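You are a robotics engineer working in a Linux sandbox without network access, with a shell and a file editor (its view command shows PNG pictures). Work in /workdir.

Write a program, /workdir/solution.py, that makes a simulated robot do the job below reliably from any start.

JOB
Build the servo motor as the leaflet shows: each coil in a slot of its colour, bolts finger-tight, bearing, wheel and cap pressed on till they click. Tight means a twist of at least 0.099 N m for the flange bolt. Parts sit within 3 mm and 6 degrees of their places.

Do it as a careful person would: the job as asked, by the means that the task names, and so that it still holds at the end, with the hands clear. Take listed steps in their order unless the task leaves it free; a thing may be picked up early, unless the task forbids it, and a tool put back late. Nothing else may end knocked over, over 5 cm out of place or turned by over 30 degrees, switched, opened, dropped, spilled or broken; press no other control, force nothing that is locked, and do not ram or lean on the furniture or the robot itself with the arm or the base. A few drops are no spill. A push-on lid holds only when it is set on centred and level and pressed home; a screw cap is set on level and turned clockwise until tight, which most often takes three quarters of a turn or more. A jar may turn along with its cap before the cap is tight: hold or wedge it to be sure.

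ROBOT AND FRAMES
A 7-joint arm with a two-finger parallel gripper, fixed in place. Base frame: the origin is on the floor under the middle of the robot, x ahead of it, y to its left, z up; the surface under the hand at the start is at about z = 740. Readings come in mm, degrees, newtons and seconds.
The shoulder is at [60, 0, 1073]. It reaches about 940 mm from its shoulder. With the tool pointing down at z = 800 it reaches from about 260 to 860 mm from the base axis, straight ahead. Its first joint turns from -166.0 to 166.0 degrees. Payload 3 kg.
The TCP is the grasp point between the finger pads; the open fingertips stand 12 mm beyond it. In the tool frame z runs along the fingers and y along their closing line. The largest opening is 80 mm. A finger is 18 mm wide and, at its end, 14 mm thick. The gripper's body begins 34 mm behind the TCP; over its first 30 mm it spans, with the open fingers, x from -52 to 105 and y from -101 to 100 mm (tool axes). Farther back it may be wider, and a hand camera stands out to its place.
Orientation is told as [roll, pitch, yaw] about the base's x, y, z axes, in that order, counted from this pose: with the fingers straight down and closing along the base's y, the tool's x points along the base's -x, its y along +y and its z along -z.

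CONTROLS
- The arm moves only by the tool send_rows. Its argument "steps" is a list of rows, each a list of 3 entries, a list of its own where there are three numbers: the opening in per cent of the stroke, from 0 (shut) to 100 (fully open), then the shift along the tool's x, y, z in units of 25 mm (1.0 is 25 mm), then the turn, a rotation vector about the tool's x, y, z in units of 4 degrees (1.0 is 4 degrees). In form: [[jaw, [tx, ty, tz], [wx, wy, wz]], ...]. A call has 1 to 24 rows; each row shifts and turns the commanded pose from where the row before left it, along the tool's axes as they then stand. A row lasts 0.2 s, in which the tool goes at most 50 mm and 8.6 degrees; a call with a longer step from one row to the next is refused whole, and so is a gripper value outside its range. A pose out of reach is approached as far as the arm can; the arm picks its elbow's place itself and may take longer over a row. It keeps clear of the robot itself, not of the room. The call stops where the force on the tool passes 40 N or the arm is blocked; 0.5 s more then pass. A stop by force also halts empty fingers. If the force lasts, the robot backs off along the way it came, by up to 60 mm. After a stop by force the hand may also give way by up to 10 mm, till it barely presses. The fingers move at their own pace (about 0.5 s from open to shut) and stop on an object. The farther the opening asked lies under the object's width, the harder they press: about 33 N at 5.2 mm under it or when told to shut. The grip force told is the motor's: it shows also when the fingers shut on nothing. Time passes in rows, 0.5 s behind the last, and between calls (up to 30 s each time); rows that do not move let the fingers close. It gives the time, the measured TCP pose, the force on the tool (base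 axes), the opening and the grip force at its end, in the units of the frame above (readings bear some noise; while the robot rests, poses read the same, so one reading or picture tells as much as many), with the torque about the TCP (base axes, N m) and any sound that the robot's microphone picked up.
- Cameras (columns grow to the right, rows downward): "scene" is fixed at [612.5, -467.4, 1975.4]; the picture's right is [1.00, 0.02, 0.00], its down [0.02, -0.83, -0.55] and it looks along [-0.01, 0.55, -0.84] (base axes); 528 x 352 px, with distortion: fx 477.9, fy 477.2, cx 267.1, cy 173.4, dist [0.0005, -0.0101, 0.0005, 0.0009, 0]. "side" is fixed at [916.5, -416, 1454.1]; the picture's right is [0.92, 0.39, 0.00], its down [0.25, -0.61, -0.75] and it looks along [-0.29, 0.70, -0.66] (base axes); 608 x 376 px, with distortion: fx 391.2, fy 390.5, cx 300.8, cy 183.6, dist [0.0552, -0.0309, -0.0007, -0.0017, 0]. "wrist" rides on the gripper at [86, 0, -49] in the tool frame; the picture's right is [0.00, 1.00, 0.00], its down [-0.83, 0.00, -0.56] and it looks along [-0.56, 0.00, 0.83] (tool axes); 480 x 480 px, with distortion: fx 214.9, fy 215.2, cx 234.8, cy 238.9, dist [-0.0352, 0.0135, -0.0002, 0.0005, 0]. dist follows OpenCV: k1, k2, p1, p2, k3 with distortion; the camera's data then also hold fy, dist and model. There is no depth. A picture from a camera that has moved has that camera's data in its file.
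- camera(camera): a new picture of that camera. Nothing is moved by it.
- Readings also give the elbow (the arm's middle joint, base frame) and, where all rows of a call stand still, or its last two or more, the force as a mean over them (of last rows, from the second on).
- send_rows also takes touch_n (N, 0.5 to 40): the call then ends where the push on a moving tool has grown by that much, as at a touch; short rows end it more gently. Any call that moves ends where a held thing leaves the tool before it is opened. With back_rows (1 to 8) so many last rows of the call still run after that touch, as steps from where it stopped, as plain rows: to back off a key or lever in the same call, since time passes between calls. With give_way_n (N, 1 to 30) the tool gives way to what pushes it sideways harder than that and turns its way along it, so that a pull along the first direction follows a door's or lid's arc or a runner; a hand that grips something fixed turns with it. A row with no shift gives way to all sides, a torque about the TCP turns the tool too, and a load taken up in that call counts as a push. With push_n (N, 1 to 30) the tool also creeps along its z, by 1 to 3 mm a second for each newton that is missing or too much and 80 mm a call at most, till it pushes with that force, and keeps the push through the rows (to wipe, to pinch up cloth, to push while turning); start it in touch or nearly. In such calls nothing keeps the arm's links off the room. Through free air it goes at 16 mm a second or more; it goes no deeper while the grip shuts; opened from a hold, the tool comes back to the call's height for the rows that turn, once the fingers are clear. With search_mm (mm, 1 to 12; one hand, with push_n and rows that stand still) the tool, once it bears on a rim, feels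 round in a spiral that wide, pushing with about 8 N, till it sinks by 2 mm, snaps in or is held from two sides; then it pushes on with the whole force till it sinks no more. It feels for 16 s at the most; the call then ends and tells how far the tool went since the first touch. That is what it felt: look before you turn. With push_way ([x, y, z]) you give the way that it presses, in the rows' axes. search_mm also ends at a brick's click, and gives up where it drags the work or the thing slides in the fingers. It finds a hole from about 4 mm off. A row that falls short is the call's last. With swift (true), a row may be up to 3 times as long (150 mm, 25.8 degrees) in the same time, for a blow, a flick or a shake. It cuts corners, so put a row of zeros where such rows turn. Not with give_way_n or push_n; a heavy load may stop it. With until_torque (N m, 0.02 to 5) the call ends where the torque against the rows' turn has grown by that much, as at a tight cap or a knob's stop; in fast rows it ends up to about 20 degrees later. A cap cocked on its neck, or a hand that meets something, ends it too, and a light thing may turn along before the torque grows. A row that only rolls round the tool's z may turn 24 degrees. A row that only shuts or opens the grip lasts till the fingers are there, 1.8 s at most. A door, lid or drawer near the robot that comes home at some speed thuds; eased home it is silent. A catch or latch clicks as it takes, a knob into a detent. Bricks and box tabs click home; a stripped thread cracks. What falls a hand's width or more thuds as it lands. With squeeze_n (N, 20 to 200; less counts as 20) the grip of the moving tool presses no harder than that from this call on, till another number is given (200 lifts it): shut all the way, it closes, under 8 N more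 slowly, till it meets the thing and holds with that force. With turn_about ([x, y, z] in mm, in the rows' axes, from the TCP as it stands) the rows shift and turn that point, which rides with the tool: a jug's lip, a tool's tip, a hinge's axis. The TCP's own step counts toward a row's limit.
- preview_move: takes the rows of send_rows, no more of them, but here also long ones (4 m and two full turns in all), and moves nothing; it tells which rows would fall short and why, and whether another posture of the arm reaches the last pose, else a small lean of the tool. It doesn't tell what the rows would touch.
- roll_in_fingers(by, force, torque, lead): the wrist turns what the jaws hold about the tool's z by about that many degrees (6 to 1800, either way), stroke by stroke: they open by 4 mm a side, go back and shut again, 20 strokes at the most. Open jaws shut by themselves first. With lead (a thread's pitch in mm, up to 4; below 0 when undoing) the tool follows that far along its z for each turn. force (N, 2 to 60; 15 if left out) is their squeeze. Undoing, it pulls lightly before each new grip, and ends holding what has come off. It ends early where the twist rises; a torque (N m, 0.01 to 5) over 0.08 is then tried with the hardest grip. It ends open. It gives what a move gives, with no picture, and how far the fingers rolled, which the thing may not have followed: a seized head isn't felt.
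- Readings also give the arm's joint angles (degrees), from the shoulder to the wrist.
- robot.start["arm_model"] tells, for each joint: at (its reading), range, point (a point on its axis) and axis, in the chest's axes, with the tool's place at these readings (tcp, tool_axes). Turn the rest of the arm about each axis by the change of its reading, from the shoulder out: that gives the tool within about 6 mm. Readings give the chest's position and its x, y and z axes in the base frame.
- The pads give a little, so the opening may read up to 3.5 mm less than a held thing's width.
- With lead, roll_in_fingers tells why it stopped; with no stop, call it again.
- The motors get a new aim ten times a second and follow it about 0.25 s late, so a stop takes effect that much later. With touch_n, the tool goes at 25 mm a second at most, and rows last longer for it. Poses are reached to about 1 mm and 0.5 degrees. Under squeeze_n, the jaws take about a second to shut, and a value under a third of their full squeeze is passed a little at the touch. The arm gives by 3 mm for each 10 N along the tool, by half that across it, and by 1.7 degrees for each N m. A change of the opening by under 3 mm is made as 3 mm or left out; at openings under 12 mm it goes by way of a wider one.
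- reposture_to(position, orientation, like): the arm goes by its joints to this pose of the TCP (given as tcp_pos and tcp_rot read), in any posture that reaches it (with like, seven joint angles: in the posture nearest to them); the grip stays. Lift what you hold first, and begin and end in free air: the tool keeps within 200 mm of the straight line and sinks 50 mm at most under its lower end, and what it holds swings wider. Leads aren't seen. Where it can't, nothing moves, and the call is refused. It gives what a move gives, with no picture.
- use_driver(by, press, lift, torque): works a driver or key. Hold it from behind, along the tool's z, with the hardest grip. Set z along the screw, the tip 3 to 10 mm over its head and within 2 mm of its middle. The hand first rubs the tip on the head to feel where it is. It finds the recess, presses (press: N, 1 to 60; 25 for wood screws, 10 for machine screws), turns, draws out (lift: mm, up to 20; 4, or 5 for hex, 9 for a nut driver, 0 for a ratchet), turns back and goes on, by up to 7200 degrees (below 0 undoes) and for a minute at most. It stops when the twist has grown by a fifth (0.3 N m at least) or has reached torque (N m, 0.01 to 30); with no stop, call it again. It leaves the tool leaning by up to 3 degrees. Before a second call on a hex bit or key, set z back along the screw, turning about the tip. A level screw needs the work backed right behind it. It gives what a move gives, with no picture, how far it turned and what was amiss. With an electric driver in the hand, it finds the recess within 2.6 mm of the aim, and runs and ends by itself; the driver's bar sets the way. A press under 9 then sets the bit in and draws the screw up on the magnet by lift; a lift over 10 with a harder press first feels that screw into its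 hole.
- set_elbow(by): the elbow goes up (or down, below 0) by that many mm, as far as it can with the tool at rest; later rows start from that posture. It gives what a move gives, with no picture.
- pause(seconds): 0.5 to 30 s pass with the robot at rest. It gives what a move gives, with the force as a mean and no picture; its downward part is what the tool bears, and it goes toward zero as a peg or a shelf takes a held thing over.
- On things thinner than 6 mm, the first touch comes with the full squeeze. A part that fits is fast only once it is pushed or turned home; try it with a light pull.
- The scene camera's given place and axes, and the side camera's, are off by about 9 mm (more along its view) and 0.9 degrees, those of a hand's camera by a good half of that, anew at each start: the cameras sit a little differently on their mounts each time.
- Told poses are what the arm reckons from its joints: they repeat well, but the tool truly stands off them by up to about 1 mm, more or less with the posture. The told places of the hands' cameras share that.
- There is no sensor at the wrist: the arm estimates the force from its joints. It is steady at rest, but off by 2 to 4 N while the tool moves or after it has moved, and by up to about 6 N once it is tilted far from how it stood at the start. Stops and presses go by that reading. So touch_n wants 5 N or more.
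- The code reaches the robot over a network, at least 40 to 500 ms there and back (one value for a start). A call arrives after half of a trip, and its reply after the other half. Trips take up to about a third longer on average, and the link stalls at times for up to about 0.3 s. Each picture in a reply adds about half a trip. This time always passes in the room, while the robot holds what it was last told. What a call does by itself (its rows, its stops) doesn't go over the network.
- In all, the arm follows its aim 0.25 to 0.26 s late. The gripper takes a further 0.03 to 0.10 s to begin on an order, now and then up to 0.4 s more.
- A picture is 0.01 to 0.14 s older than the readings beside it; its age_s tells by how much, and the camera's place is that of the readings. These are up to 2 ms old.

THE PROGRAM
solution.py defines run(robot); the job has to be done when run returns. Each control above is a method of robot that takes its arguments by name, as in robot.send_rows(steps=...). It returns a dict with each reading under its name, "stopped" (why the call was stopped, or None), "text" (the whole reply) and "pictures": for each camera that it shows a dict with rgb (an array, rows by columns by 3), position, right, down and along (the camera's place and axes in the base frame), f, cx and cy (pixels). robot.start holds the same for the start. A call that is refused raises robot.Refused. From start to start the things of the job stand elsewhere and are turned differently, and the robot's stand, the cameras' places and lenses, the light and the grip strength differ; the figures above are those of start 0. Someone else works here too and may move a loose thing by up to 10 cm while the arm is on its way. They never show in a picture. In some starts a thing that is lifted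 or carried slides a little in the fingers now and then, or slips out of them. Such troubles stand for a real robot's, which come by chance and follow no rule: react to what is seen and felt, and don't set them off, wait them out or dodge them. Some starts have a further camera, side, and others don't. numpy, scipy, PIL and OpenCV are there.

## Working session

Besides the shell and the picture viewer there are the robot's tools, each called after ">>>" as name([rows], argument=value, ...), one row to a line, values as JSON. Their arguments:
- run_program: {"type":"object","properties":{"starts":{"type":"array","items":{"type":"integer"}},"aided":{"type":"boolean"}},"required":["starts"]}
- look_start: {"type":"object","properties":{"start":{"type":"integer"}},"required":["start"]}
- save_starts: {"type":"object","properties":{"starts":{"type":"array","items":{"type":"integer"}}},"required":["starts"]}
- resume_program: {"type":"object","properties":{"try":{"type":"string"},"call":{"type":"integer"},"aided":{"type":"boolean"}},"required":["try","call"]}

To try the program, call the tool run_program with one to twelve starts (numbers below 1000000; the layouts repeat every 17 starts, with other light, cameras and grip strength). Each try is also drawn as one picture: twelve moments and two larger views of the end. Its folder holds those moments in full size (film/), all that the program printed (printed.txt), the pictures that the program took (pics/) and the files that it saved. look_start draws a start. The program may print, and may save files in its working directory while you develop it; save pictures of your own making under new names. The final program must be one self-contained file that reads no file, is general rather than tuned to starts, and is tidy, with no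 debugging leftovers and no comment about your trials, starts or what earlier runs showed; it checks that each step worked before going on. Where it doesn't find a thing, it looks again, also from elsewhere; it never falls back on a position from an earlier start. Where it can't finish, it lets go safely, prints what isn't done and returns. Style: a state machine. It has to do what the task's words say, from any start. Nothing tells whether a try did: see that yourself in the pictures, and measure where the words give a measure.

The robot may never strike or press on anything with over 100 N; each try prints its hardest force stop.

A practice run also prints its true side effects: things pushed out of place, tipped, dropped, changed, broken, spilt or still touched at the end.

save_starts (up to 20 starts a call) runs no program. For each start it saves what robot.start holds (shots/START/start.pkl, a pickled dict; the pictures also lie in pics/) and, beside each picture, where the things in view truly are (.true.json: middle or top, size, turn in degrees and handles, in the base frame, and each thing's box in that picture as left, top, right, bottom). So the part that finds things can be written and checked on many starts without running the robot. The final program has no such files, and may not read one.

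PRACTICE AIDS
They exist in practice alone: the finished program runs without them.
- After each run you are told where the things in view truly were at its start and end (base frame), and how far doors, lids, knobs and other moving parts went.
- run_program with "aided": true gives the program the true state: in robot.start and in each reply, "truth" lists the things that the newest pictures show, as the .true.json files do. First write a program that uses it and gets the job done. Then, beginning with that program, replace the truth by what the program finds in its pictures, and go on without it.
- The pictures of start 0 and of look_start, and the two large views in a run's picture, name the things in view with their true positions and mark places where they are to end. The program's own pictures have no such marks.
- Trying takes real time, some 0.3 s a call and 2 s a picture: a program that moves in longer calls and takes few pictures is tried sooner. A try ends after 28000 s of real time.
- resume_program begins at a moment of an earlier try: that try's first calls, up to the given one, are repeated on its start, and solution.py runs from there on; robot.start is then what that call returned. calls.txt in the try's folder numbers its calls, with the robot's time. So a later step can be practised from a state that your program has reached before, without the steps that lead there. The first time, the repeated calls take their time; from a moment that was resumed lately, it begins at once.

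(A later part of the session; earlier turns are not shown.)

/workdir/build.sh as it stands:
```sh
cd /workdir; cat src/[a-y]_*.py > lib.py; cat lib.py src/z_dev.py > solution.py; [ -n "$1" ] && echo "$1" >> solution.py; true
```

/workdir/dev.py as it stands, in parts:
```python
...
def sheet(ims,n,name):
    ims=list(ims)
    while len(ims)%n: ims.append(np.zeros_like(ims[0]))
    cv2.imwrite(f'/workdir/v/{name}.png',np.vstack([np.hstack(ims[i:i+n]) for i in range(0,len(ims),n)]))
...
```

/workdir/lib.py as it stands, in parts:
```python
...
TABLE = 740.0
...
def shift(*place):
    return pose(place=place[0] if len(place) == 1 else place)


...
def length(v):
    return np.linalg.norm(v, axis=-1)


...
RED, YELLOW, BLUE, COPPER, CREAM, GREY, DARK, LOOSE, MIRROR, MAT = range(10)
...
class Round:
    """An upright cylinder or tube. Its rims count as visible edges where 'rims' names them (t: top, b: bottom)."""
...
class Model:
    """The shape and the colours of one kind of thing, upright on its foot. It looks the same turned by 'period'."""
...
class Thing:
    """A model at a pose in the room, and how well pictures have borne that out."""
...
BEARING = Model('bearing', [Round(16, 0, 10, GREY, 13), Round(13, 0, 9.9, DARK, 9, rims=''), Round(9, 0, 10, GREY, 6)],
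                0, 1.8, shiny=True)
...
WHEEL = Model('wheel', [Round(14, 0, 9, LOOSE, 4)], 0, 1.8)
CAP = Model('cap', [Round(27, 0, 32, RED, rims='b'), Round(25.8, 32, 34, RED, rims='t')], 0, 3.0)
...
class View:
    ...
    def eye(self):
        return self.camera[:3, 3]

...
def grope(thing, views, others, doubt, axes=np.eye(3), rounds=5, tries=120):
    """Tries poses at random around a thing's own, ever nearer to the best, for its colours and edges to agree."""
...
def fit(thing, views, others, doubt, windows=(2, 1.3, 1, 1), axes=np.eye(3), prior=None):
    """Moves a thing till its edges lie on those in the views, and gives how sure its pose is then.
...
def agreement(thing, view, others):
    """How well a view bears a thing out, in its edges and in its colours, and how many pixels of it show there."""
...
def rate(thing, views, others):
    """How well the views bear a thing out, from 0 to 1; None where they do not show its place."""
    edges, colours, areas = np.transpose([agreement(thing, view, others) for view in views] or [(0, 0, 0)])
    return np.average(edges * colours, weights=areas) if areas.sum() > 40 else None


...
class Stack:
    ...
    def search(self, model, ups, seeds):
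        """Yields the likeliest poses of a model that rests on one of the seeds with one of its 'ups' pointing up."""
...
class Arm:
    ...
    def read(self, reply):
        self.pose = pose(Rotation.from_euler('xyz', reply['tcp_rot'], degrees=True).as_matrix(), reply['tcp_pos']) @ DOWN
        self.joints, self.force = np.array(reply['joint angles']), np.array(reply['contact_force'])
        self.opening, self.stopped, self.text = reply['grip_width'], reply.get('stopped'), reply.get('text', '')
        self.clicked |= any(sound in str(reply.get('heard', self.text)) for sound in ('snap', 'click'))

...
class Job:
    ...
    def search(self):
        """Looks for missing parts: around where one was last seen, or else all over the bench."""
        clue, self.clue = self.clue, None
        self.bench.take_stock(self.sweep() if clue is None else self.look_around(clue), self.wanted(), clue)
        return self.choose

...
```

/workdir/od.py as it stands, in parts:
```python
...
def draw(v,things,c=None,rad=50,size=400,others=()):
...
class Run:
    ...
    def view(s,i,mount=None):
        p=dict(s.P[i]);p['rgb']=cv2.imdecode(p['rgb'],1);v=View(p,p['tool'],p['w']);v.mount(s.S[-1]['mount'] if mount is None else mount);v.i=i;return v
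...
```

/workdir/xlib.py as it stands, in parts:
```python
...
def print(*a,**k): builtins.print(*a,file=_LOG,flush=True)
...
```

```bash
cd /workdir; cat runs/013_start13/log.txt | tr -s ' ' | cut -c1-80
```

```text
far [ 0. -0.6 -0.6] [-0.2 0. 0.03] [1.9 0. 0.3] 
zero [-0.2 -0.3 -0.4] [-0.2 0. 0.03] [ 2.1 -0.2 0.2] 
zero [-0.2 -0.3 -0.4] [-0.2 0. 0.03] [ 2.1 -0.1 0.2] 
zero [-0.2 -0.3 -0.4] [-0.2 0. 0.03] [ 1.9 -0.2 0.3] 
v6 [-0.2 -0.3 0.1] [-0.2 -0.1 0.03] [ 2.2 -0.4 -0.1] 
v6 [-0.4 0. 0.1] [-0.2 0. 0.03] [ 2.8 -0.2 0. ] 
v6 [-0.2 0. 0.3] [-0.2 -0.1 0.03] [ 2.4 0. -0.7] 
v6 [-0.4 -0.4 -0.2] [-0.2 0. 0.03] [1.8 0. 0.1] 
v6 [-0.4 0. -0.1] [-0.1 -0.1 0.02] [ 2.2 -0.4 -0.3] 
v6 [-0.4 -0.1 -0.3] [-0.2 0. 0.03] [ 2. 0. -0.1] 
v6 [-0.2 0. 0.3] [-0.1 -0.1 0.02] [ 1.8 0.4 -0.7] 
v6 [-0.2 0. -0.1] [-0.2 0. 0.03] [1.8 0.7 0.9] 
v6 [-0.3 0.1 -0.3] [-0.2 -0.1 0.03] [1.3 0.5 0.3] 
v6 [-0.4 0.1 0.1] [-0.2 0. 0.03] [1.4 0.4 1.5] 
v20 [-0.1 -0.3 -0.3] [-0.2 -0.1 0.03] [0.9 0.3 1.1] 
v20 [-0.2 -0.2 0.2] [-0.2 0. 0.03] [ 0.2 -0.2 1.2] 
v20 [-0.3 0.1 -0.5] [-0.2 -0.1 0.03] [0.4 0.2 0.4] 
v20 [-0.1 -0.1 0.3] [-0.2 0. 0.03] [1.4 0.5 0.9] 
v20 [-0.2 -0.2 0.3] [-0.2 -0.1 0.03] [ 0.9 -0.4 0.8] 
v20 [-0.1 -0.4 -0.1] [-0.2 0. 0.03] [0.3 0. 0.8] 
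v20 [-0.2 -0.2 0.1] [-0.2 -0.1 0.03] [ 1.5 -0.3 -0.3] 
v20 [-0.3 0. -0.3] [-0.2 0. 0.03] [1.4 0.1 0.9] 
v2 [ 0.1 0.1 -0.1] [-0.2 -0.1 0.03] [0.7 0.5 0.6] 
v2 [-0.1 -0.1 -0.2] [-0.2 0. 0.03] [1. 0.5 0.5] 
v2 [-0.3 0. -0.1] [-0.2 -0.1 0.03] [ 0.7 1. -0.3] 
v2 [-0.2 -0.3 0.1] [-0.2 0. 0.03] [0.8 1. 0.2] 
v2 [ 0. -0.1 -0.2] [-0.2 -0.1 0.03] [0.5 1.1 0. ] 
v2 [-0.1 -0.2 -0.3] [-0.2 0. 0.03] [0.8 0.8 0.1] 
v2 [ 0.1 -0.2 -0.2] [-0.2 -0.1 0.03] [ 1.4 0.4 -0.2] 
v2 [-0.2 -0.3 -0.6] [-0.2 0. 0.03] [1.5 0.2 0. ] 
x.4 [-0.6 -0.3 -0.4] [-0.2 0. 0.03] [ 1.4 0.4 -0.1] 
x.4 [ 0. 0.1 -0.3] [-0.2 0. 0.03] [ 1.5 -0.1 0. ] 
x.4 [-0.4 0.1 -0.2] [-0.2 0. 0.03] [1.4 0. 0. ] 
x.4 [-0.4 -0.7 -0.3] [-0.2 0. 0.03] [1.5 0. 0. ] 
x.4 [ 0.2 -0.5 -0.1] [-0.2 0. 0.03] [ 1.6 -0.1 0. ] 
x.4 [-0.2 -0.5 -0.1] [-0.2 0. 0.03] [ 1.6 -0.1 0.2] 
x.4 [-0.6 -0.5 -0.1] [-0.2 0. 0.03] [ 1.6 -0.1 0. ] 
x.4 [ 0.1 -0.2 -0.3] [-0.2 0. 0.03] [1.5 0. 0.4] 
y.1 [ 0.1 -0.3 -0.3] [-0.2 0. 0.03] [1.6 0. 0.3] 
y.1 [ 0.1 -0.4 -0.3] [-0.2 0. 0.03] [1.5 0. 0.4] 
y.1 [ 0.1 -0.5 -0.3] [-0.2 0. 0.03] [ 1.5 -0.1 0.2] 
y.1 [ 0.1 -0.6 -0.3] [-0.2 0. 0.03] [1.6 0.2 0.3] 
creep12 [ 0. -0.5 0.2] [-0.2 0. 0.03] [ 2.4 0. -0.2] 
creep12 [ 0.1 -0.1 0.3] [-0.2 0. 0.03] [2.4 0.2 0.5] 
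creep12 [-0.4 -0.2 0.4] [-0.2 0. 0.03] [ 1.8 -0.2 -0.2] 
creep12 [ 0.3 -0.3 0.1] [-0.2 0. 0.03] [1.2 0.3 0.5] 
creep12 [-0.5 -0.2 0.1] [-0.2 0. 0.03] [ 1.8 -0.1 -0.2] 
creep12 [ 0.1 -0.3 0.3] [-0.2 0. 0.03] [1.9 0. 0.3] 
creep12 [-0.4 -0.4 0.4] [-0.2 0. 0.03] [ 1.7 0.2 -0.5] 
creep12 [0. 0.2 0.3] [-0.2 0. 0.03] [1.4 0.6 0.5] 
slow12 [0.1 0.1 0.6] [-0.2 0. 0.03] [ 0.4 0.7 -0.8] 
slow12 [ 0.1 0.3 -0.2] [-0.2 0. 0.03] [ 0.9 0.3 -0.6] 
slow12 [0. 0.1 0.3] [-0.2 0. 0.03] [ 1.5 0.7 -1. ] 
slow12 [ 0.2 -0.1 -0.1] [-0.2 0. 0.03] [2. 0.7 0. ] 
slow12 [ 0.2 -0.3 0.4] [-0.2 0. 0.03] [1.3 1.1 0.2] 
slow12 [ 0.1 -0.4 -0.3] [-0.2 0. 0.03] [0.9 0.7 0.9] 
up [-0.1 -0.7 0. ] [-0.2 -0.1 0.03] [1. 0.4 0.1] 
push [ 0.3 0.2 -3. ] [-0. 0.1 -0. ]
zero [ 0.2 -0.5 0.1] [-0.2 0. 0.03] [1.3 0.2 0.6] 
up [-0.3 -0.6 -0.4] [-0.2 0. 0.03] [ 1.4 -0.8 0.4] 
push [ 0.1 0.2 -3.5] [0. 0. 0.]
zero [-0.2 -0.5 -0.2] [-0.2 0. 0.03] [ 1. -1.1 0.9] 
up [-0.8 -0.5 -0.2] [-0.2 0. 0.03] [ 1.6 -0.2 -0.1] 
push [ 0.2 0. -4. ] [0. 0. 0.]
zero [-0.7 -0.5 0. ] [-0.2 0. 0.03] [ 1.1 -0.5 0.4] 
up [-0.8 -0.6 0.3] [-0.2 -0.1 0.03] [ 1.6 -0.1 0.7] 
push [ 0.2 -0.1 -3.6] [-0. 0.1 -0. ]
zero [-0.6 -0.7 0.6] [-0.2 0. 0.03] [ 1.7 -0.4 0.8] 
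```

```bash
cd /workdir; cat > /tmp/a.py <<'E'
import re,numpy as np
np.set_printoptions(suppress=True,precision=1,linewidth=200)
for s in (13,14,15,16):
    L=open(f'runs/012_start{s}/log.txt').read().split('\n');o=[]
    for i,l in enumerate(L):
        if l.startswith('INSERT'):
            P=[np.array(re.search(r'\[([^\]]*)\] F',x).group(1).split(),float) for x in L[i+1:i+3]]
            o.append(l.split()[2][:3]+str((P[1]-P[0])[:2]).replace(' ',''))
    print(s,' '.join(o))
E
python3 /tmp/a.py; sed -n 1,108p src/a_base.py | grep -v "^$"
```

```text
13 red[1.20.7] red[1.1-0.4] red[-0.51.1] yel[0.3-0.3] yel[0.5-0.9] yel[0.10.] blu[0.10.3] blu[0.5-0.8] blu[-1.10.] bus[0.0.1] rot[-0.1-0.1] bea[-0.50.2] rea[-0.8-0.3] bol[0.0.3] bol[0.70.1] bol[1.10.4] bol[0.5-0.6] bol[0.5-0.1] bol[0.8-0.1] bol[-0.70.6] whe[-1.41.] whe[0.80.4] cap[-0.8-0.3]
14 red[0.41.3] red[0.2-1.] red[0.0.] yel[-0.4-0.3] yel[0.10.1] yel[0.1-0.5] blu[-1.60.1] blu[0.90.1] blu[-0.90.] bus[-1.60.1] rot[0.0.3] bea[0.2-1.] rea[-1.10.3] bol[0.60.2] bol[-1.30.3] bol[0.5-0.4] bol[-0.3-1.3] whe[-1.5-0.1] cap[0.20.3] cap[0.30.]
15 red[-0.20.8] red[1.9-0.9] red[-1.0.7] yel[0.70.] yel[1.3-0.1] yel[-0.20.3] blu[-1.0.5] blu[1.2-0.1] blu[-1.2-0.4] bus[0.0.7] rot[-0.60.3] bea[-1.-0.1] rea[0.10.1] bol[0.0.] bol[0.8-0.7] bol[-0.3-1.1] bol[0.3-0.7] bol[-0.10.1] bol[-0.31.2] whe[0.1-1.] cap[0.1-0.1]
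16 red[-0.6-1.2] red[-1.2-0.4] red[-0.10.2] red[0.-0.1] yel[-0.20.3] yel[-0.2-0.1] yel[0.20.] blu[-0.7-0.5] blu[-0.60.3] blu[-0.5-1.6] blu[0.50.3] blu[0.0.2] blu[-0.10.2] blu[-0.21.2] blu[-0.50.4] blu[-1.4-0.2] blu[0.40.8] blu[-0.70.1] blu[0.6-0.7] bus[-0.30.9] rot[0.2-0.1] bol[-1.2-0.3] rea[0.-0.2] bol[0.5-1.] bol[0.20.1] bol[0.1-0.1]
"""Builds the servo motor of the leaflet.
The hand camera surveys the bench and every thing on it is fitted with a solid model. Each part is then looked at
closely, gripped in a way that is clear of its neighbours both there and at the motor, measured again in the fingers,
fitted by feel and checked. Lengths are in mm, angles in degrees, forces in N, and poses are 4 x 4 matrices.
"""
import functools
import itertools
from collections import Counter, namedtuple
import cv2
import numpy as np
from scipy import ndimage
from scipy.optimize import least_squares, linear_sum_assignment
from scipy.spatial.transform import Rotation
TABLE = 740.0
X, Y, Z = np.eye(3)
# ----------------------------------------------------------------------------------------------------------- geometry
def pose(axes=np.eye(3), place=(0, 0, 0)):
    axes, place = np.asarray(axes, float), np.asarray(place, float)
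    out = np.zeros(np.broadcast_shapes(axes.shape[:-2], place.shape[:-1]) + (4, 4))
    out[..., :3, :3], out[..., :3, 3], out[..., 3, 3] = axes, place, 1
    return out
def shift(*place):
    return pose(place=place[0] if len(place) == 1 else place)
def rotation(vector):
    vector = np.array(vector, float)
    return Rotation.from_rotvec(vector.reshape(-1, 3), degrees=True).as_matrix().reshape(vector.shape[:-1] + (3, 3))
def rotation_vector(axes):
    return Rotation.from_matrix(axes.reshape(-1, 3, 3)).as_rotvec(degrees=True).reshape(axes.shape[:-2] + (3,))
def turn(axis, angle):
    return pose(rotation(np.multiply.outer(angle, axis)))
def inverse(a):
    return np.linalg.inv(a)
def carry(a, points):
    """Points (N x 3) moved by a pose, or by each of a stack of poses."""
    return points @ a[..., :3, :3].swapaxes(-1, -2) + a[..., None, :3, 3]
def length(v):
    return np.linalg.norm(v, axis=-1)
def unit(v):
    return v / np.maximum(length(v), 1e-9)[..., None]
def heading(angle):
    angle = np.radians(angle)
    return np.stack([np.cos(angle), np.sin(angle), 0 * angle], -1)
def bearing_of(v):
    return np.degrees(np.arctan2(v[..., 1], v[..., 0]))
def angle_between(a, b):
    return np.degrees(np.arccos(np.clip((unit(a) * unit(b)).sum(-1), -1, 1)))
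def wrap(angle, period=360):
    return (angle + period / 2) % period - period / 2
def difference(a, b):
    """The shift and the turn, in base axes, that lead from pose a to pose b."""
    return b[..., :3, 3] - a[..., :3, 3], rotation_vector(b[..., :3, :3] @ a[..., :3, :3].swapaxes(-1, -2))
def nudge(a, move, spin):
    return pose(rotation(spin) @ a[..., :3, :3], a[..., :3, 3] + move)
def line(a, b, step=45.0, angle=8.0):
    """Poses along the straight way from a (left out) to b."""
    move, spin = difference(a, b)
    count = int(max(1, np.ceil(length(move) / step), np.ceil(length(spin) / angle)))
    share = np.arange(1, count + 1)[:, None] / count
    return nudge(a, share * move, share * spin)
def grid(*axes):
    return np.stack(np.meshgrid(*axes, indexing='ij'), -1).reshape(-1, len(axes)).astype(float)
def spread(low, high, step):
    """The middles of equal cells, none longer than step, between low and high."""
    count = max(1, int(np.ceil((high - low) / step)))
    return low + (np.arange(count) + 0.5) * (high - low) / count
DOWN = pose(np.diag([-1.0, 1.0, -1.0]))
```

```bash
cd /workdir; sh build.sh; cat > /tmp/a.py <<'E'
from od import *
ims=[]
for s in (13,15):
    R=Run(f'012_start{s}')
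    for i,p in enumerate(R.P):
        st=R.S[p['state']]
        if st['part'] and st['part'][0]=='cap' and st['name'] in('inspect','approach','grasp','check'):
            v=R.view(i);nx=R.S[p['state']+1];t=Thing(CAP,nx['part'][1]);ims.append(draw(v,[t],t.middle,48,380));print(s,i,st['name'],t.middle,t.tilt)
sheet(ims[:8],4,'a')
E
PYTHONPATH=. python3 /tmp/a.py
```

```text
Traceback (most recent call last):
  File "/tmp/a.py", line 1, in <module>
    from od import *
  File "/workdir/od.py", line 3, in <module>
    from lib import *
  File "/workdir/lib.py", line 11, in <module>
    import cv2
ModuleNotFoundError: No module named 'cv2'
```

View /workdir/v/a.png

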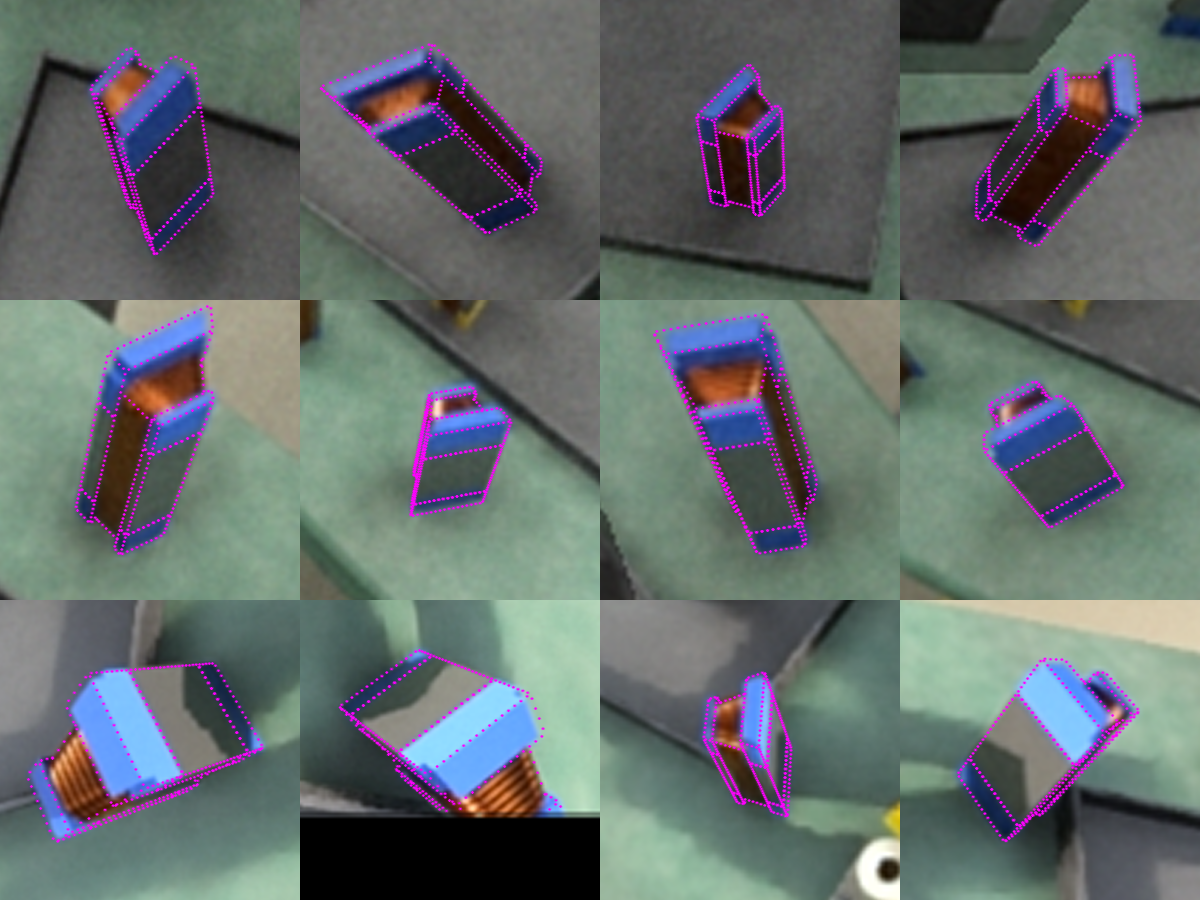

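```bash
cd /workdir; cp /tmp/a.py q.py; python3 q.py
```

```text
13 144 inspect [577.9   16.91 753.54] 1.6080614353738796
13 145 approach [578.19  12.11 756.72] 0.026991586433911342
13 146 approach [578.14  12.24 756.68] 0.046228060809396655
13 147 grasp [579.29   8.46 814.79] 2.8026584332610556
13 149 check [459.59 388.9  885.5 ] 0.0
15 129 inspect [692.88 -56.05 754.45] 3.4645241493565524
15 130 approach [692.88 -57.06 755.62] 0.6492709255271657
15 131 grasp [693.78 -59.55 814.59] 2.7087842455162985
15 133 check [530.61 318.46 885.5 ] 0.0
```

View /workdir/v/a.png

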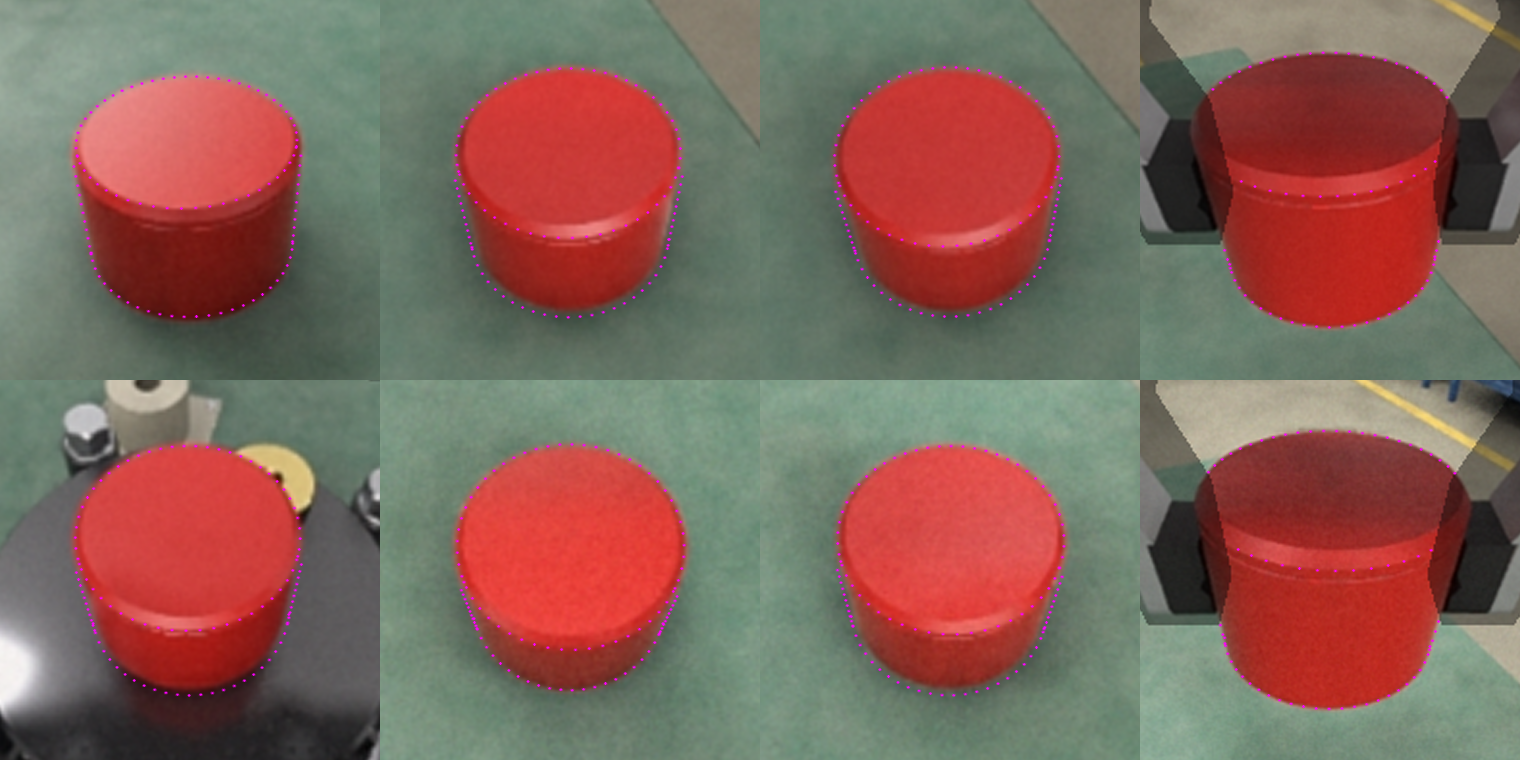

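```bash
cd /workdir; sed -n 1,150p src/c_solids.py | grep -v "^$"
```

```text
# ------------------------------------------------------------------------------------------------------------- solids
RED, YELLOW, BLUE, COPPER, CREAM, GREY, DARK, LOOSE, MIRROR, MAT = range(10)
COLOUR_NAMES = {RED: 'red', YELLOW: 'yellow', BLUE: 'blue'}
def crossing(start, speed, low, high):
    """When straight flights enter and leave the space between two levels."""
    speed = np.where(abs(speed) < 1e-9, 1e-9, speed)
    a, b = (low - start) / speed, (high - start) / speed
    return np.minimum(a, b), np.maximum(a, b)
class Round:
    """An upright cylinder or tube. Its rims count as visible edges where 'rims' names them (t: top, b: bottom)."""
    def __init__(self, outer, bottom, top, colour, inner=0.0, at=(0, 0), rims='tb'):
        self.outer, self.inner, self.bottom, self.top = outer, inner, bottom, top
        self.colour, self.at, self.rims = colour, np.array([at[0], at[1], 0.0]), rims
    def distance(self, p):
        radius = np.hypot(p[..., 0] - self.at[0], p[..., 1] - self.at[1])
        side = np.maximum(radius - self.outer, self.inner - radius) if self.inner else radius - self.outer
        return np.maximum(side, np.maximum(self.bottom - p[..., 2], p[..., 2] - self.top))
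    def cast(self, eye, rays):
        start = eye - self.at
        a = rays[:, 0] ** 2 + rays[:, 1] ** 2 + 1e-12
        middle = -(rays[:, :2] @ start[:2]) / a
        miss = start[:2] @ start[:2] - a * middle ** 2
        half, bore = (np.sqrt(np.maximum(r * r - miss, 0) / a) for r in (self.outer, self.inner))
        enter, leave = crossing(start[2], rays[:, 2], self.bottom, self.top)
        enter, leave = np.maximum(enter, middle - half), np.minimum(leave, middle + half)
        enter = np.where(abs(enter - middle) < bore, middle + bore, enter)
        return np.where((enter < leave) & (leave > 0), enter, np.inf)
    def circle(self, radius, level, step):
        out = heading(spread(0, 360, min(30, np.degrees(step / radius))))
        return self.at + radius * out + level * Z, out
    def edges(self, step):
        for level, way in [(self.top, 1)] * ('t' in self.rims) + [(self.bottom, -1)] * ('b' in self.rims):
            for radius, side in [(self.outer, 1)] + [(self.inner, -1)] * (self.inner > 0):
                points, out = self.circle(radius, level, step)
                yield points, np.cross(Z, out), side * out + way * Z
    def outline(self, eye, step):
        to_eye = (eye - self.at) * [1, 1, 0]
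        if self.rims and length(to_eye) > self.outer:
            levels = spread(self.bottom, self.top, step)[:, None] * Z
            for side in (-1, 1):
                out = heading(bearing_of(to_eye) + side * np.degrees(np.arccos(self.outer / length(to_eye))))
                yield self.at + self.outer * out + levels, Z + 0 * levels, out + 0 * levels
    def faces(self, step):
        for level in spread(self.bottom, self.top, step):
            yield self.circle(self.outer, level, step)
        for radius in spread(self.inner, self.outer, step):
            for level, way in ((self.top, Z), (self.bottom, -Z)):
                points, _ = self.circle(radius, level, step)
                yield points, way + 0 * points
class Prism:
    """An upright convex prism, its corners given anticlockwise."""
    def __init__(self, corners, bottom, top, colour, rims='tb'):
        self.corners = np.c_[np.array(corners, float), np.zeros(len(corners))]
        self.sides = np.roll(self.corners, -1, 0) - self.corners
        self.normals = unit(np.cross(self.sides, Z))
        self.offsets = (self.normals * self.corners).sum(1)
        self.bottom, self.top, self.colour, self.rims = bottom, top, colour, rims
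    def distance(self, p):
        out = np.maximum(self.bottom - p[..., 2], p[..., 2] - self.top)
        for normal, offset in zip(self.normals, self.offsets):
            out = np.maximum(out, p[..., 0] * normal[0] + p[..., 1] * normal[1] - offset)
        return out
    def cast(self, eye, rays):
        enter, leave = crossing(eye[2], rays[:, 2], self.bottom, self.top)
        a, b = crossing(self.normals @ eye, rays @ self.normals.T, -1e6, self.offsets)
        enter, leave = np.maximum(enter, a.max(1)), np.minimum(leave, b.min(1))
        return np.where((enter < leave) & (leave > 0), enter, np.inf)
    def along(self, i, step):
        return self.corners[i] + spread(0, 1, step / length(self.sides[i]))[:, None] * self.sides[i]
    def edges(self, step):
        levels = spread(self.bottom, self.top, step)[:, None] * Z
        for i in range(len(self.corners) if self.rims else 0):
            points = self.along(i, step)
            for level, way in [(self.top, 1)] * ('t' in self.rims) + [(self.bottom, -1)] * ('b' in self.rims):
                yield points + level * Z, unit(self.sides[i]) + 0 * points, self.normals[i] + way * Z + 0 * points
            yield self.corners[i] + levels, Z + 0 * levels, self.normals[i] + self.normals[i - 1] + 0 * levels
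    def outline(self, eye, step):
        return ()
    def faces(self, step):
        for i, normal in enumerate(self.normals):
            points = (self.along(i, step) + spread(self.bottom, self.top, step)[:, None, None] * Z).reshape(-1, 3)
            yield points, normal + 0 * points
        low, high = self.corners.min(0), self.corners.max(0)
        cells = grid(spread(low[0], high[0], step), spread(low[1], high[1], step), [0])
        cells = cells[(cells @ self.normals.T < self.offsets).all(1)]
        yield cells + self.top * Z, Z + 0 * cells
        yield cells + self.bottom * Z, -Z + 0 * cells
def block(x0, x1, y0, y1, bottom, top, colour, rims='tb'):
    return Prism([(x0, y0), (x1, y0), (x1, y1), (x0, y1)], bottom, top, colour, rims)
def wedge(x0, x1, half0, half1, bottom, top, colour, rims='tb'):
    return Prism([(x0, -half0), (x1, -half1), (x1, half1), (x0, half0)], bottom, top, colour, rims)
def joined(groups):
    return [np.concatenate(column) for column in zip(*groups)]
class Model:
    """The shape and the colours of one kind of thing, upright on its foot. It looks the same turned by 'period'."""
    def __init__(self, name, pieces, period, step, shiny=False):
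        self.name, self.pieces, self.period, self.step = name, pieces, period, step
        points, normals, colours = joined((p, n, np.full(len(p), piece.colour))
                                          for piece in pieces for p, n in piece.faces(1.6 * step))
        colours[shiny & (normals[:, 2] == 0)] = MIRROR
        bare = self.distance(points + 0.3 * normals) > 0.1
        self.points, self.normals, self.colours = points[bare], normals[bare], colours[bare]
        edges = joined(edge for piece in pieces for edge in piece.edges(step))
        bare = self.distance(edges[0] + 0.3 * edges[2]) > 0.1
        self.edges = [column[bare] for column in edges]
        self.shell = np.concatenate([self.points, self.edges[0]])
        self.middle = (self.shell.min(0) + self.shell.max(0)) / 2
        self.radius = length(self.shell - self.middle).max()
        self.height = self.shell[:, 2].max()
    def distance(self, p):
        out = self.pieces[0].distance(p)
        for piece in self.pieces[1:]:
            out = np.minimum(out, piece.distance(p))
        return out
    def cast(self, eye, rays):
        return np.min([piece.cast(eye, rays) for piece in self.pieces], 0)
```

```bash
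cd /workdir; cat > q.py <<'E'
from od import *
ims=[]
for name,M,rad in (('bearing',BEARING,26),('wheel',WHEEL,24)):
  for s in (14,15):
    R=Run(f'012_start{s}')
    for i,p in enumerate(R.P):
        st=R.S[p['state']]
        if st['part'] and st['part'][0]==name and st['name'] in('inspect','approach','grasp','check') and len(ims)<(5 if name=='bearing' else 10):
            v=R.view(i);nx=R.S[p['state']+1];t=Thing(M,nx['part'][1]);ims.append(draw(v,[t],t.middle,rad,300));print(s,i,st['name'],t.middle,t.tilt)
sheet(ims,5,'a')
E
python3 q.py
```

```text
14 77 inspect [536.88 506.35 744.95] 0.012985046220433276
14 78 approach [537.08 506.62 744.79] 0.028548097774026514
14 79 grasp [535.2  505.11 804.12] 0.3166001675227742
14 81 check [459.42 388.53 871.  ] 0.0
14 82 check [459.42 388.53 871.  ] 0.0
14 117 inspect [307.67 210.6  744.48] 0.05682620077628449
14 118 approach [307.54 210.6  744.58] 0.024202417342760525
14 119 grasp [308.66 211.1  804.99] 1.0644219669197499
14 121 check [459.43 388.53 887.5 ] 0.0
15 124 inspect [507.34  83.91 744.46] 0.06086534374336227
```

View /workdir/v/a.png

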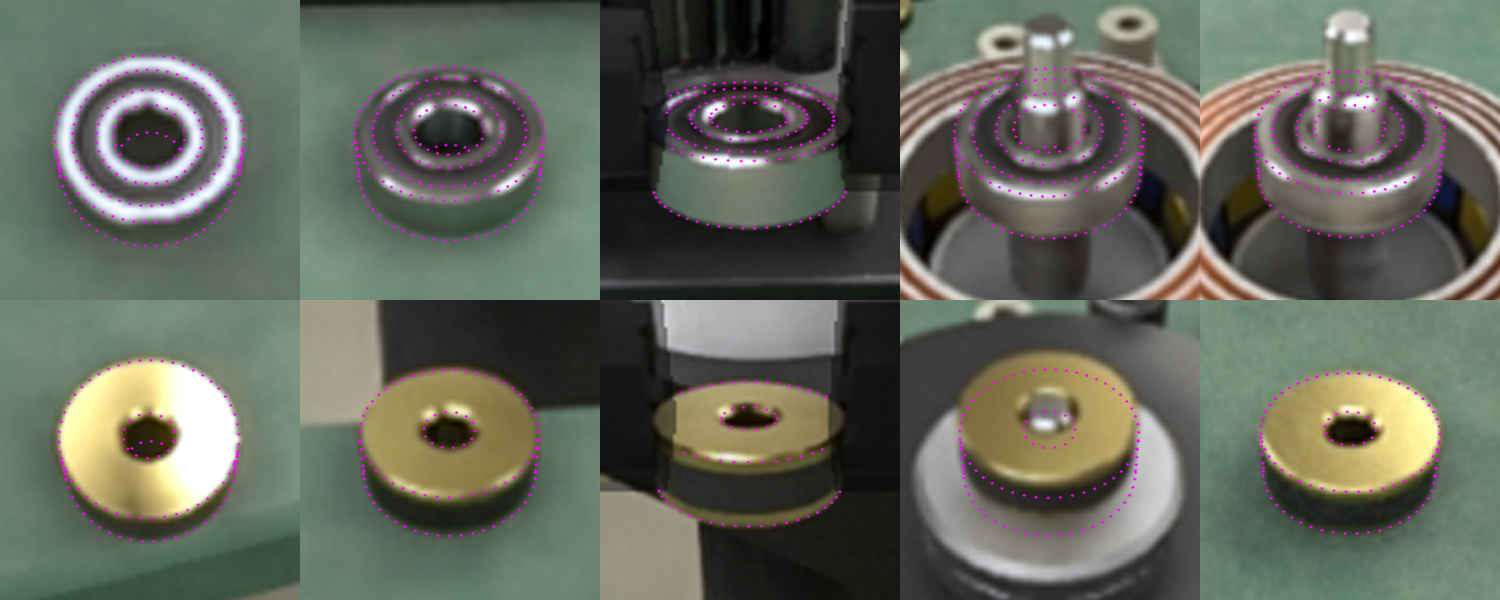

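```bash
cd /workdir; cat > q.py <<'E'
from od import *
from scipy.optimize import minimize
def cap(p): return Model('cap',[Round(p[0],0,p[1]-p[2],RED,rims='b'),Round(p[0]-p[3],p[1]-p[2],p[1],RED,rims='t')],0,3.0)
def cap2(p): return Model('cap',[Round(p[0],0,p[1]-p[2],RED,rims='bt'),Round(p[0]-p[3],p[1]-p[2],p[1],RED,rims='t')],0,3.0)
def bearing(p): return Model('bearing',[Round(p[0],0,p[1],GREY,p[2]),Round(p[2],0,p[1]-.1,DARK,p[3],rims=''),Round(p[3],0,p[1],GREY,p[4])],0,1.8,shiny=True)
def wheel(p): return Model('wheel',[Round(p[0],0,p[1],LOOSE,p[2])],0,1.8)
Rs=[Run(f'012_start{s}') for s in (13,14,15,16)]
def data(name,M):
    G=[];H=[]
    for R in Rs:
        g=[];
        for i,p in enumerate(R.P):
            st=R.S[p['state']]
            if st['part'] and st['part'][0]==name:
                t=Thing(M,R.S[p['state']+1]['part'][1]) if R.S[p['state']+1]['part'] else None
                if t is None: continue
                if st['name'] in('inspect','approach') and len(g)<3 and (not g or length(t.middle-g[0][1].middle)<12): g.append((R.view(i),t))
                if st['name']=='grasp': H.append((R.view(i),t))
        if g: G.append(([v for v,t in g],g[-1][1].middle))
    return G,H
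def cost(p,f,G,H,show=False):
    M=f(p);c=0
    for V,m in G:
        t=Thing(M,shift(m[0],m[1],TABLE));grope(t,V,[],(3,3,.01,.01,.01,.01));fit(t,V,[],(5,5,.01,.01,.01,.01));s=np.mean([agreement(t,v,[])[0] for v in V]);c-=s
        if show:
            o=[]
            for v in V:
                u=Thing(M,t.pose);grope(u,[v],[],(3,3,3,7,7,8));fit(u,[v],[],(3,3,3,7,7,8));o.append(f'{u.middle-t.middle} t{u.tilt:.1f} s{rate(u,[v],[]):.2f}/{rate(t,[v],[]):.2f}')
            print('  ',*o)
    for v,t in H:
        u=Thing(M,t.pose);fit(u,[v],[],(5,5,5,5,5,5));c-=.5*agreement(u,v,[])[0]
    return c
for name,M,f,p in (('cap',CAP,cap,[26,34,2.4,1.2]),('cap',CAP,cap2,[26,34,2.4,2.4]),('bearing',BEARING,bearing,[16,10,13,9,6]),('wheel',WHEEL,wheel,[14,9,4])):
    G,H=data(name,M);p=np.array(p,float);r=minimize(cost,p,(f,G,H),'Nelder-Mead',options=dict(initial_simplex=np.r_[[p],p-.6*np.eye(len(p))],maxfev=70))
    print(name,cost(p,f,G,H),r.x,r.fun);cost(r.x,f,G,H,True)
E
timeout 560 python3 q.py
```

```text
cap -3.158098626172138 [25.7  34.9   1.49  1.61] -3.6879914805671143
   [-0.    0.93 -0.73] t0.2 s0.95/0.90 [-0.54  0.29  0.21] t4.7 s0.80/0.77 [-0.62  1.27  0.85] t4.9 s0.73/0.81
   [-0.41 -0.28 -0.21] t0.3 s0.93/0.83 [ 0.85 -0.39  0.47] t4.9 s0.80/0.77
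   [ 1.25 -2.01  3.69] t5.1 s0.80/0.74 [-0.76  1.56  1.71] t4.8 s0.70/0.81
cap -2.9455218225620627 [25.87 34.45  1.96  1.54] -3.436435823029756
   [-0.11  0.95 -0.41] t0.1 s0.90/0.79 [ 0.11 -0.45  0.05] t0.3 s0.83/0.73 [-0.01 -0.16 -0.35] t0.4 s0.84/0.82
   [-0.17 -0.51  0.18] t0.2 s0.88/0.77 [0.28 0.2  0.26] t0.3 s0.84/0.79
   [ 0.36 -0.02  0.41] t0.3 s0.81/0.77 [-0.17 -0.25 -0.25] t0.6 s0.84/0.81Traceback (most recent call last):
  File "/workdir/q.py", line 34, in <module>
    G,H=data(name,M);p=np.array(p,float);r=minimize(cost,p,(f,G,H),'Nelder-Mead',options=dict(initial_simplex=np.r_[[p],p-.6*np.eye(len(p))],maxfev=70))
                                           ~~~~~~~~^^^^^^^^^^^^^^^^^^^^^^^^^^^^^^^^^^^^^^^^^^^^^^^^^^^^^^^^^^^^^^^^^^^^^^^^^^^^^^^^^^^^^^^^^^^^^^^^^^^^^
    res = _minimize_neldermead(fun, x0, args, callback, bounds=bounds,
                               **options)
    fsim[k] = func(sim[k])
              ~~~~^^^^^^^^
    fx = function(np.copy(x), *(wrapper_args + args))
  File "/workdir/q.py", line 22, in cost
    M=f(p);c=0
  File "/workdir/q.py", line 5, in bearing
    def bearing(p): return Model('bearing',[Round(p[0],0,p[1],GREY,p[2]),Round(p[2],0,p[1]-.1,DARK,p[3],rims=''),Round(p[3],0,p[1],GREY,p[4])],0,1.8,shiny=True)
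                           ~~~~~^^^^^^^^^^^^^^^^^^^^^^^^^^^^^^^^^^^^^^^^^^^^^^^^^^^^^^^^^^^^^^^^^^^^^^^^^^^^^^^^^^^^^^^^^^^^^^^^^^^^^^^^^^^^^^^^^^^^^^^^^^^^^^^^
  File "/workdir/lib.py", line 308, in __init__
    edges = joined(edge for piece in pieces for edge in piece.edges(step))
  File "/workdir/lib.py", line 295, in joined
    return [np.concatenate(column) for column in zip(*groups)]
                                                 ~~~^^^^^^^^^
  File "/workdir/lib.py", line 308, in <genexpr>
    edges = joined(edge for piece in pieces for edge in piece.edges(step))
                                                        ~~~~~~~~~~~^^^^^^
  File "/workdir/lib.py", line 218, in edges
    for radius, side in [(self.outer, 1)] + [(self.inner, -1)] * (self.inner > 0):
                                            ~~~~~~~~~~~~~~~~~~~^~~~~~~~~~~~~~~~~~
TypeError: can't multiply sequence by non-int of type 'numpy.bool'
```

```bash
cd /workdir; python3 - <<'E'
s=open('q.py').read()
s=s.replace("M=f(p);c=0","M=f(p.tolist());c=0").replace("(('cap',CAP,cap,[26,34,2.4,1.2]),('cap',CAP,cap2,[26,34,2.4,2.4]),","(('bearing',BEARING,bearing2,[16,10,13,9,6,1.2]),")
s=s.replace("def wheel(","def bearing2(p): return Model('bearing',[Round(p[0],0,p[1]-p[5],GREY,p[2]-.5),Round(p[0]-p[5],0,p[1],GREY,p[2],rims='t'),Round(p[2],0,p[1]-.1,DARK,p[3],rims=''),Round(p[3],0,p[1],GREY,p[4],rims='t')],0,1.8,shiny=True)\ndef wheel(")
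open('q.py','w').write(s)
E
timeout 560 python3 q.py
```

```text
bearing -4.025284126284601 [15.85  9.47 13.    8.99  6.5   0.34] -4.413160104866247
   [ 0.3  -0.41 -0.88] t1.6 s0.82/0.81
   [-0.07 -0.26  0.26] t1.0 s0.79/0.79 [0.5  0.84 0.74] t5.9 s0.61/0.61
   [ 0.87 -0.44 -0.61] t1.6 s0.73/0.69 [ 0.41 -0.14 -0.95] t1.6 s0.74/0.73
   [ 0.2  -0.01 -0.69] t2.1 s0.80/0.77 [ 0.55  0.19 -0.57] t2.2 s0.81/0.77 [ 0.27  0.04 -0.51] t2.1 s0.81/0.80
bearing -4.089709089242662 [15.73  9.46 13.02  8.99  6.24] -4.415831070562488
   [ 0.32 -0.44 -0.99] t1.1 s0.82/0.81
   [ 0.23 -0.05 -0.45] t0.8 s0.77/0.77 [0.57 0.87 0.49] t6.0 s0.64/0.62
   [ 0.43 -0.18 -0.16] t0.7 s0.74/0.70 [ 0.16 -0.04 -0.58] t0.6 s0.73/0.71
   [ 0.19 -0.03 -0.69] t1.6 s0.80/0.77 [ 0.63  0.19 -0.75] t2.1 s0.81/0.77 [ 0.29  0.03 -0.56] t1.6 s0.80/0.80
wheel -3.574918788128595 [13.89  8.78  3.79] -3.607441707177006
   [-0.16  1.2  -0.79] t3.2 s0.87/0.78 [-0.2   1.26 -1.54] t3.0 s0.86/0.79
   [ 0.34  0.17 -0.38] t3.4 s0.88/0.81 [-1.1  -0.67 -0.69] t3.5 s0.78/0.71
   [-0.7   0.03 -0.26] t2.5 s0.85/0.80 [ 0.37  1.68 -2.33] t3.8 s0.82/0.73
```

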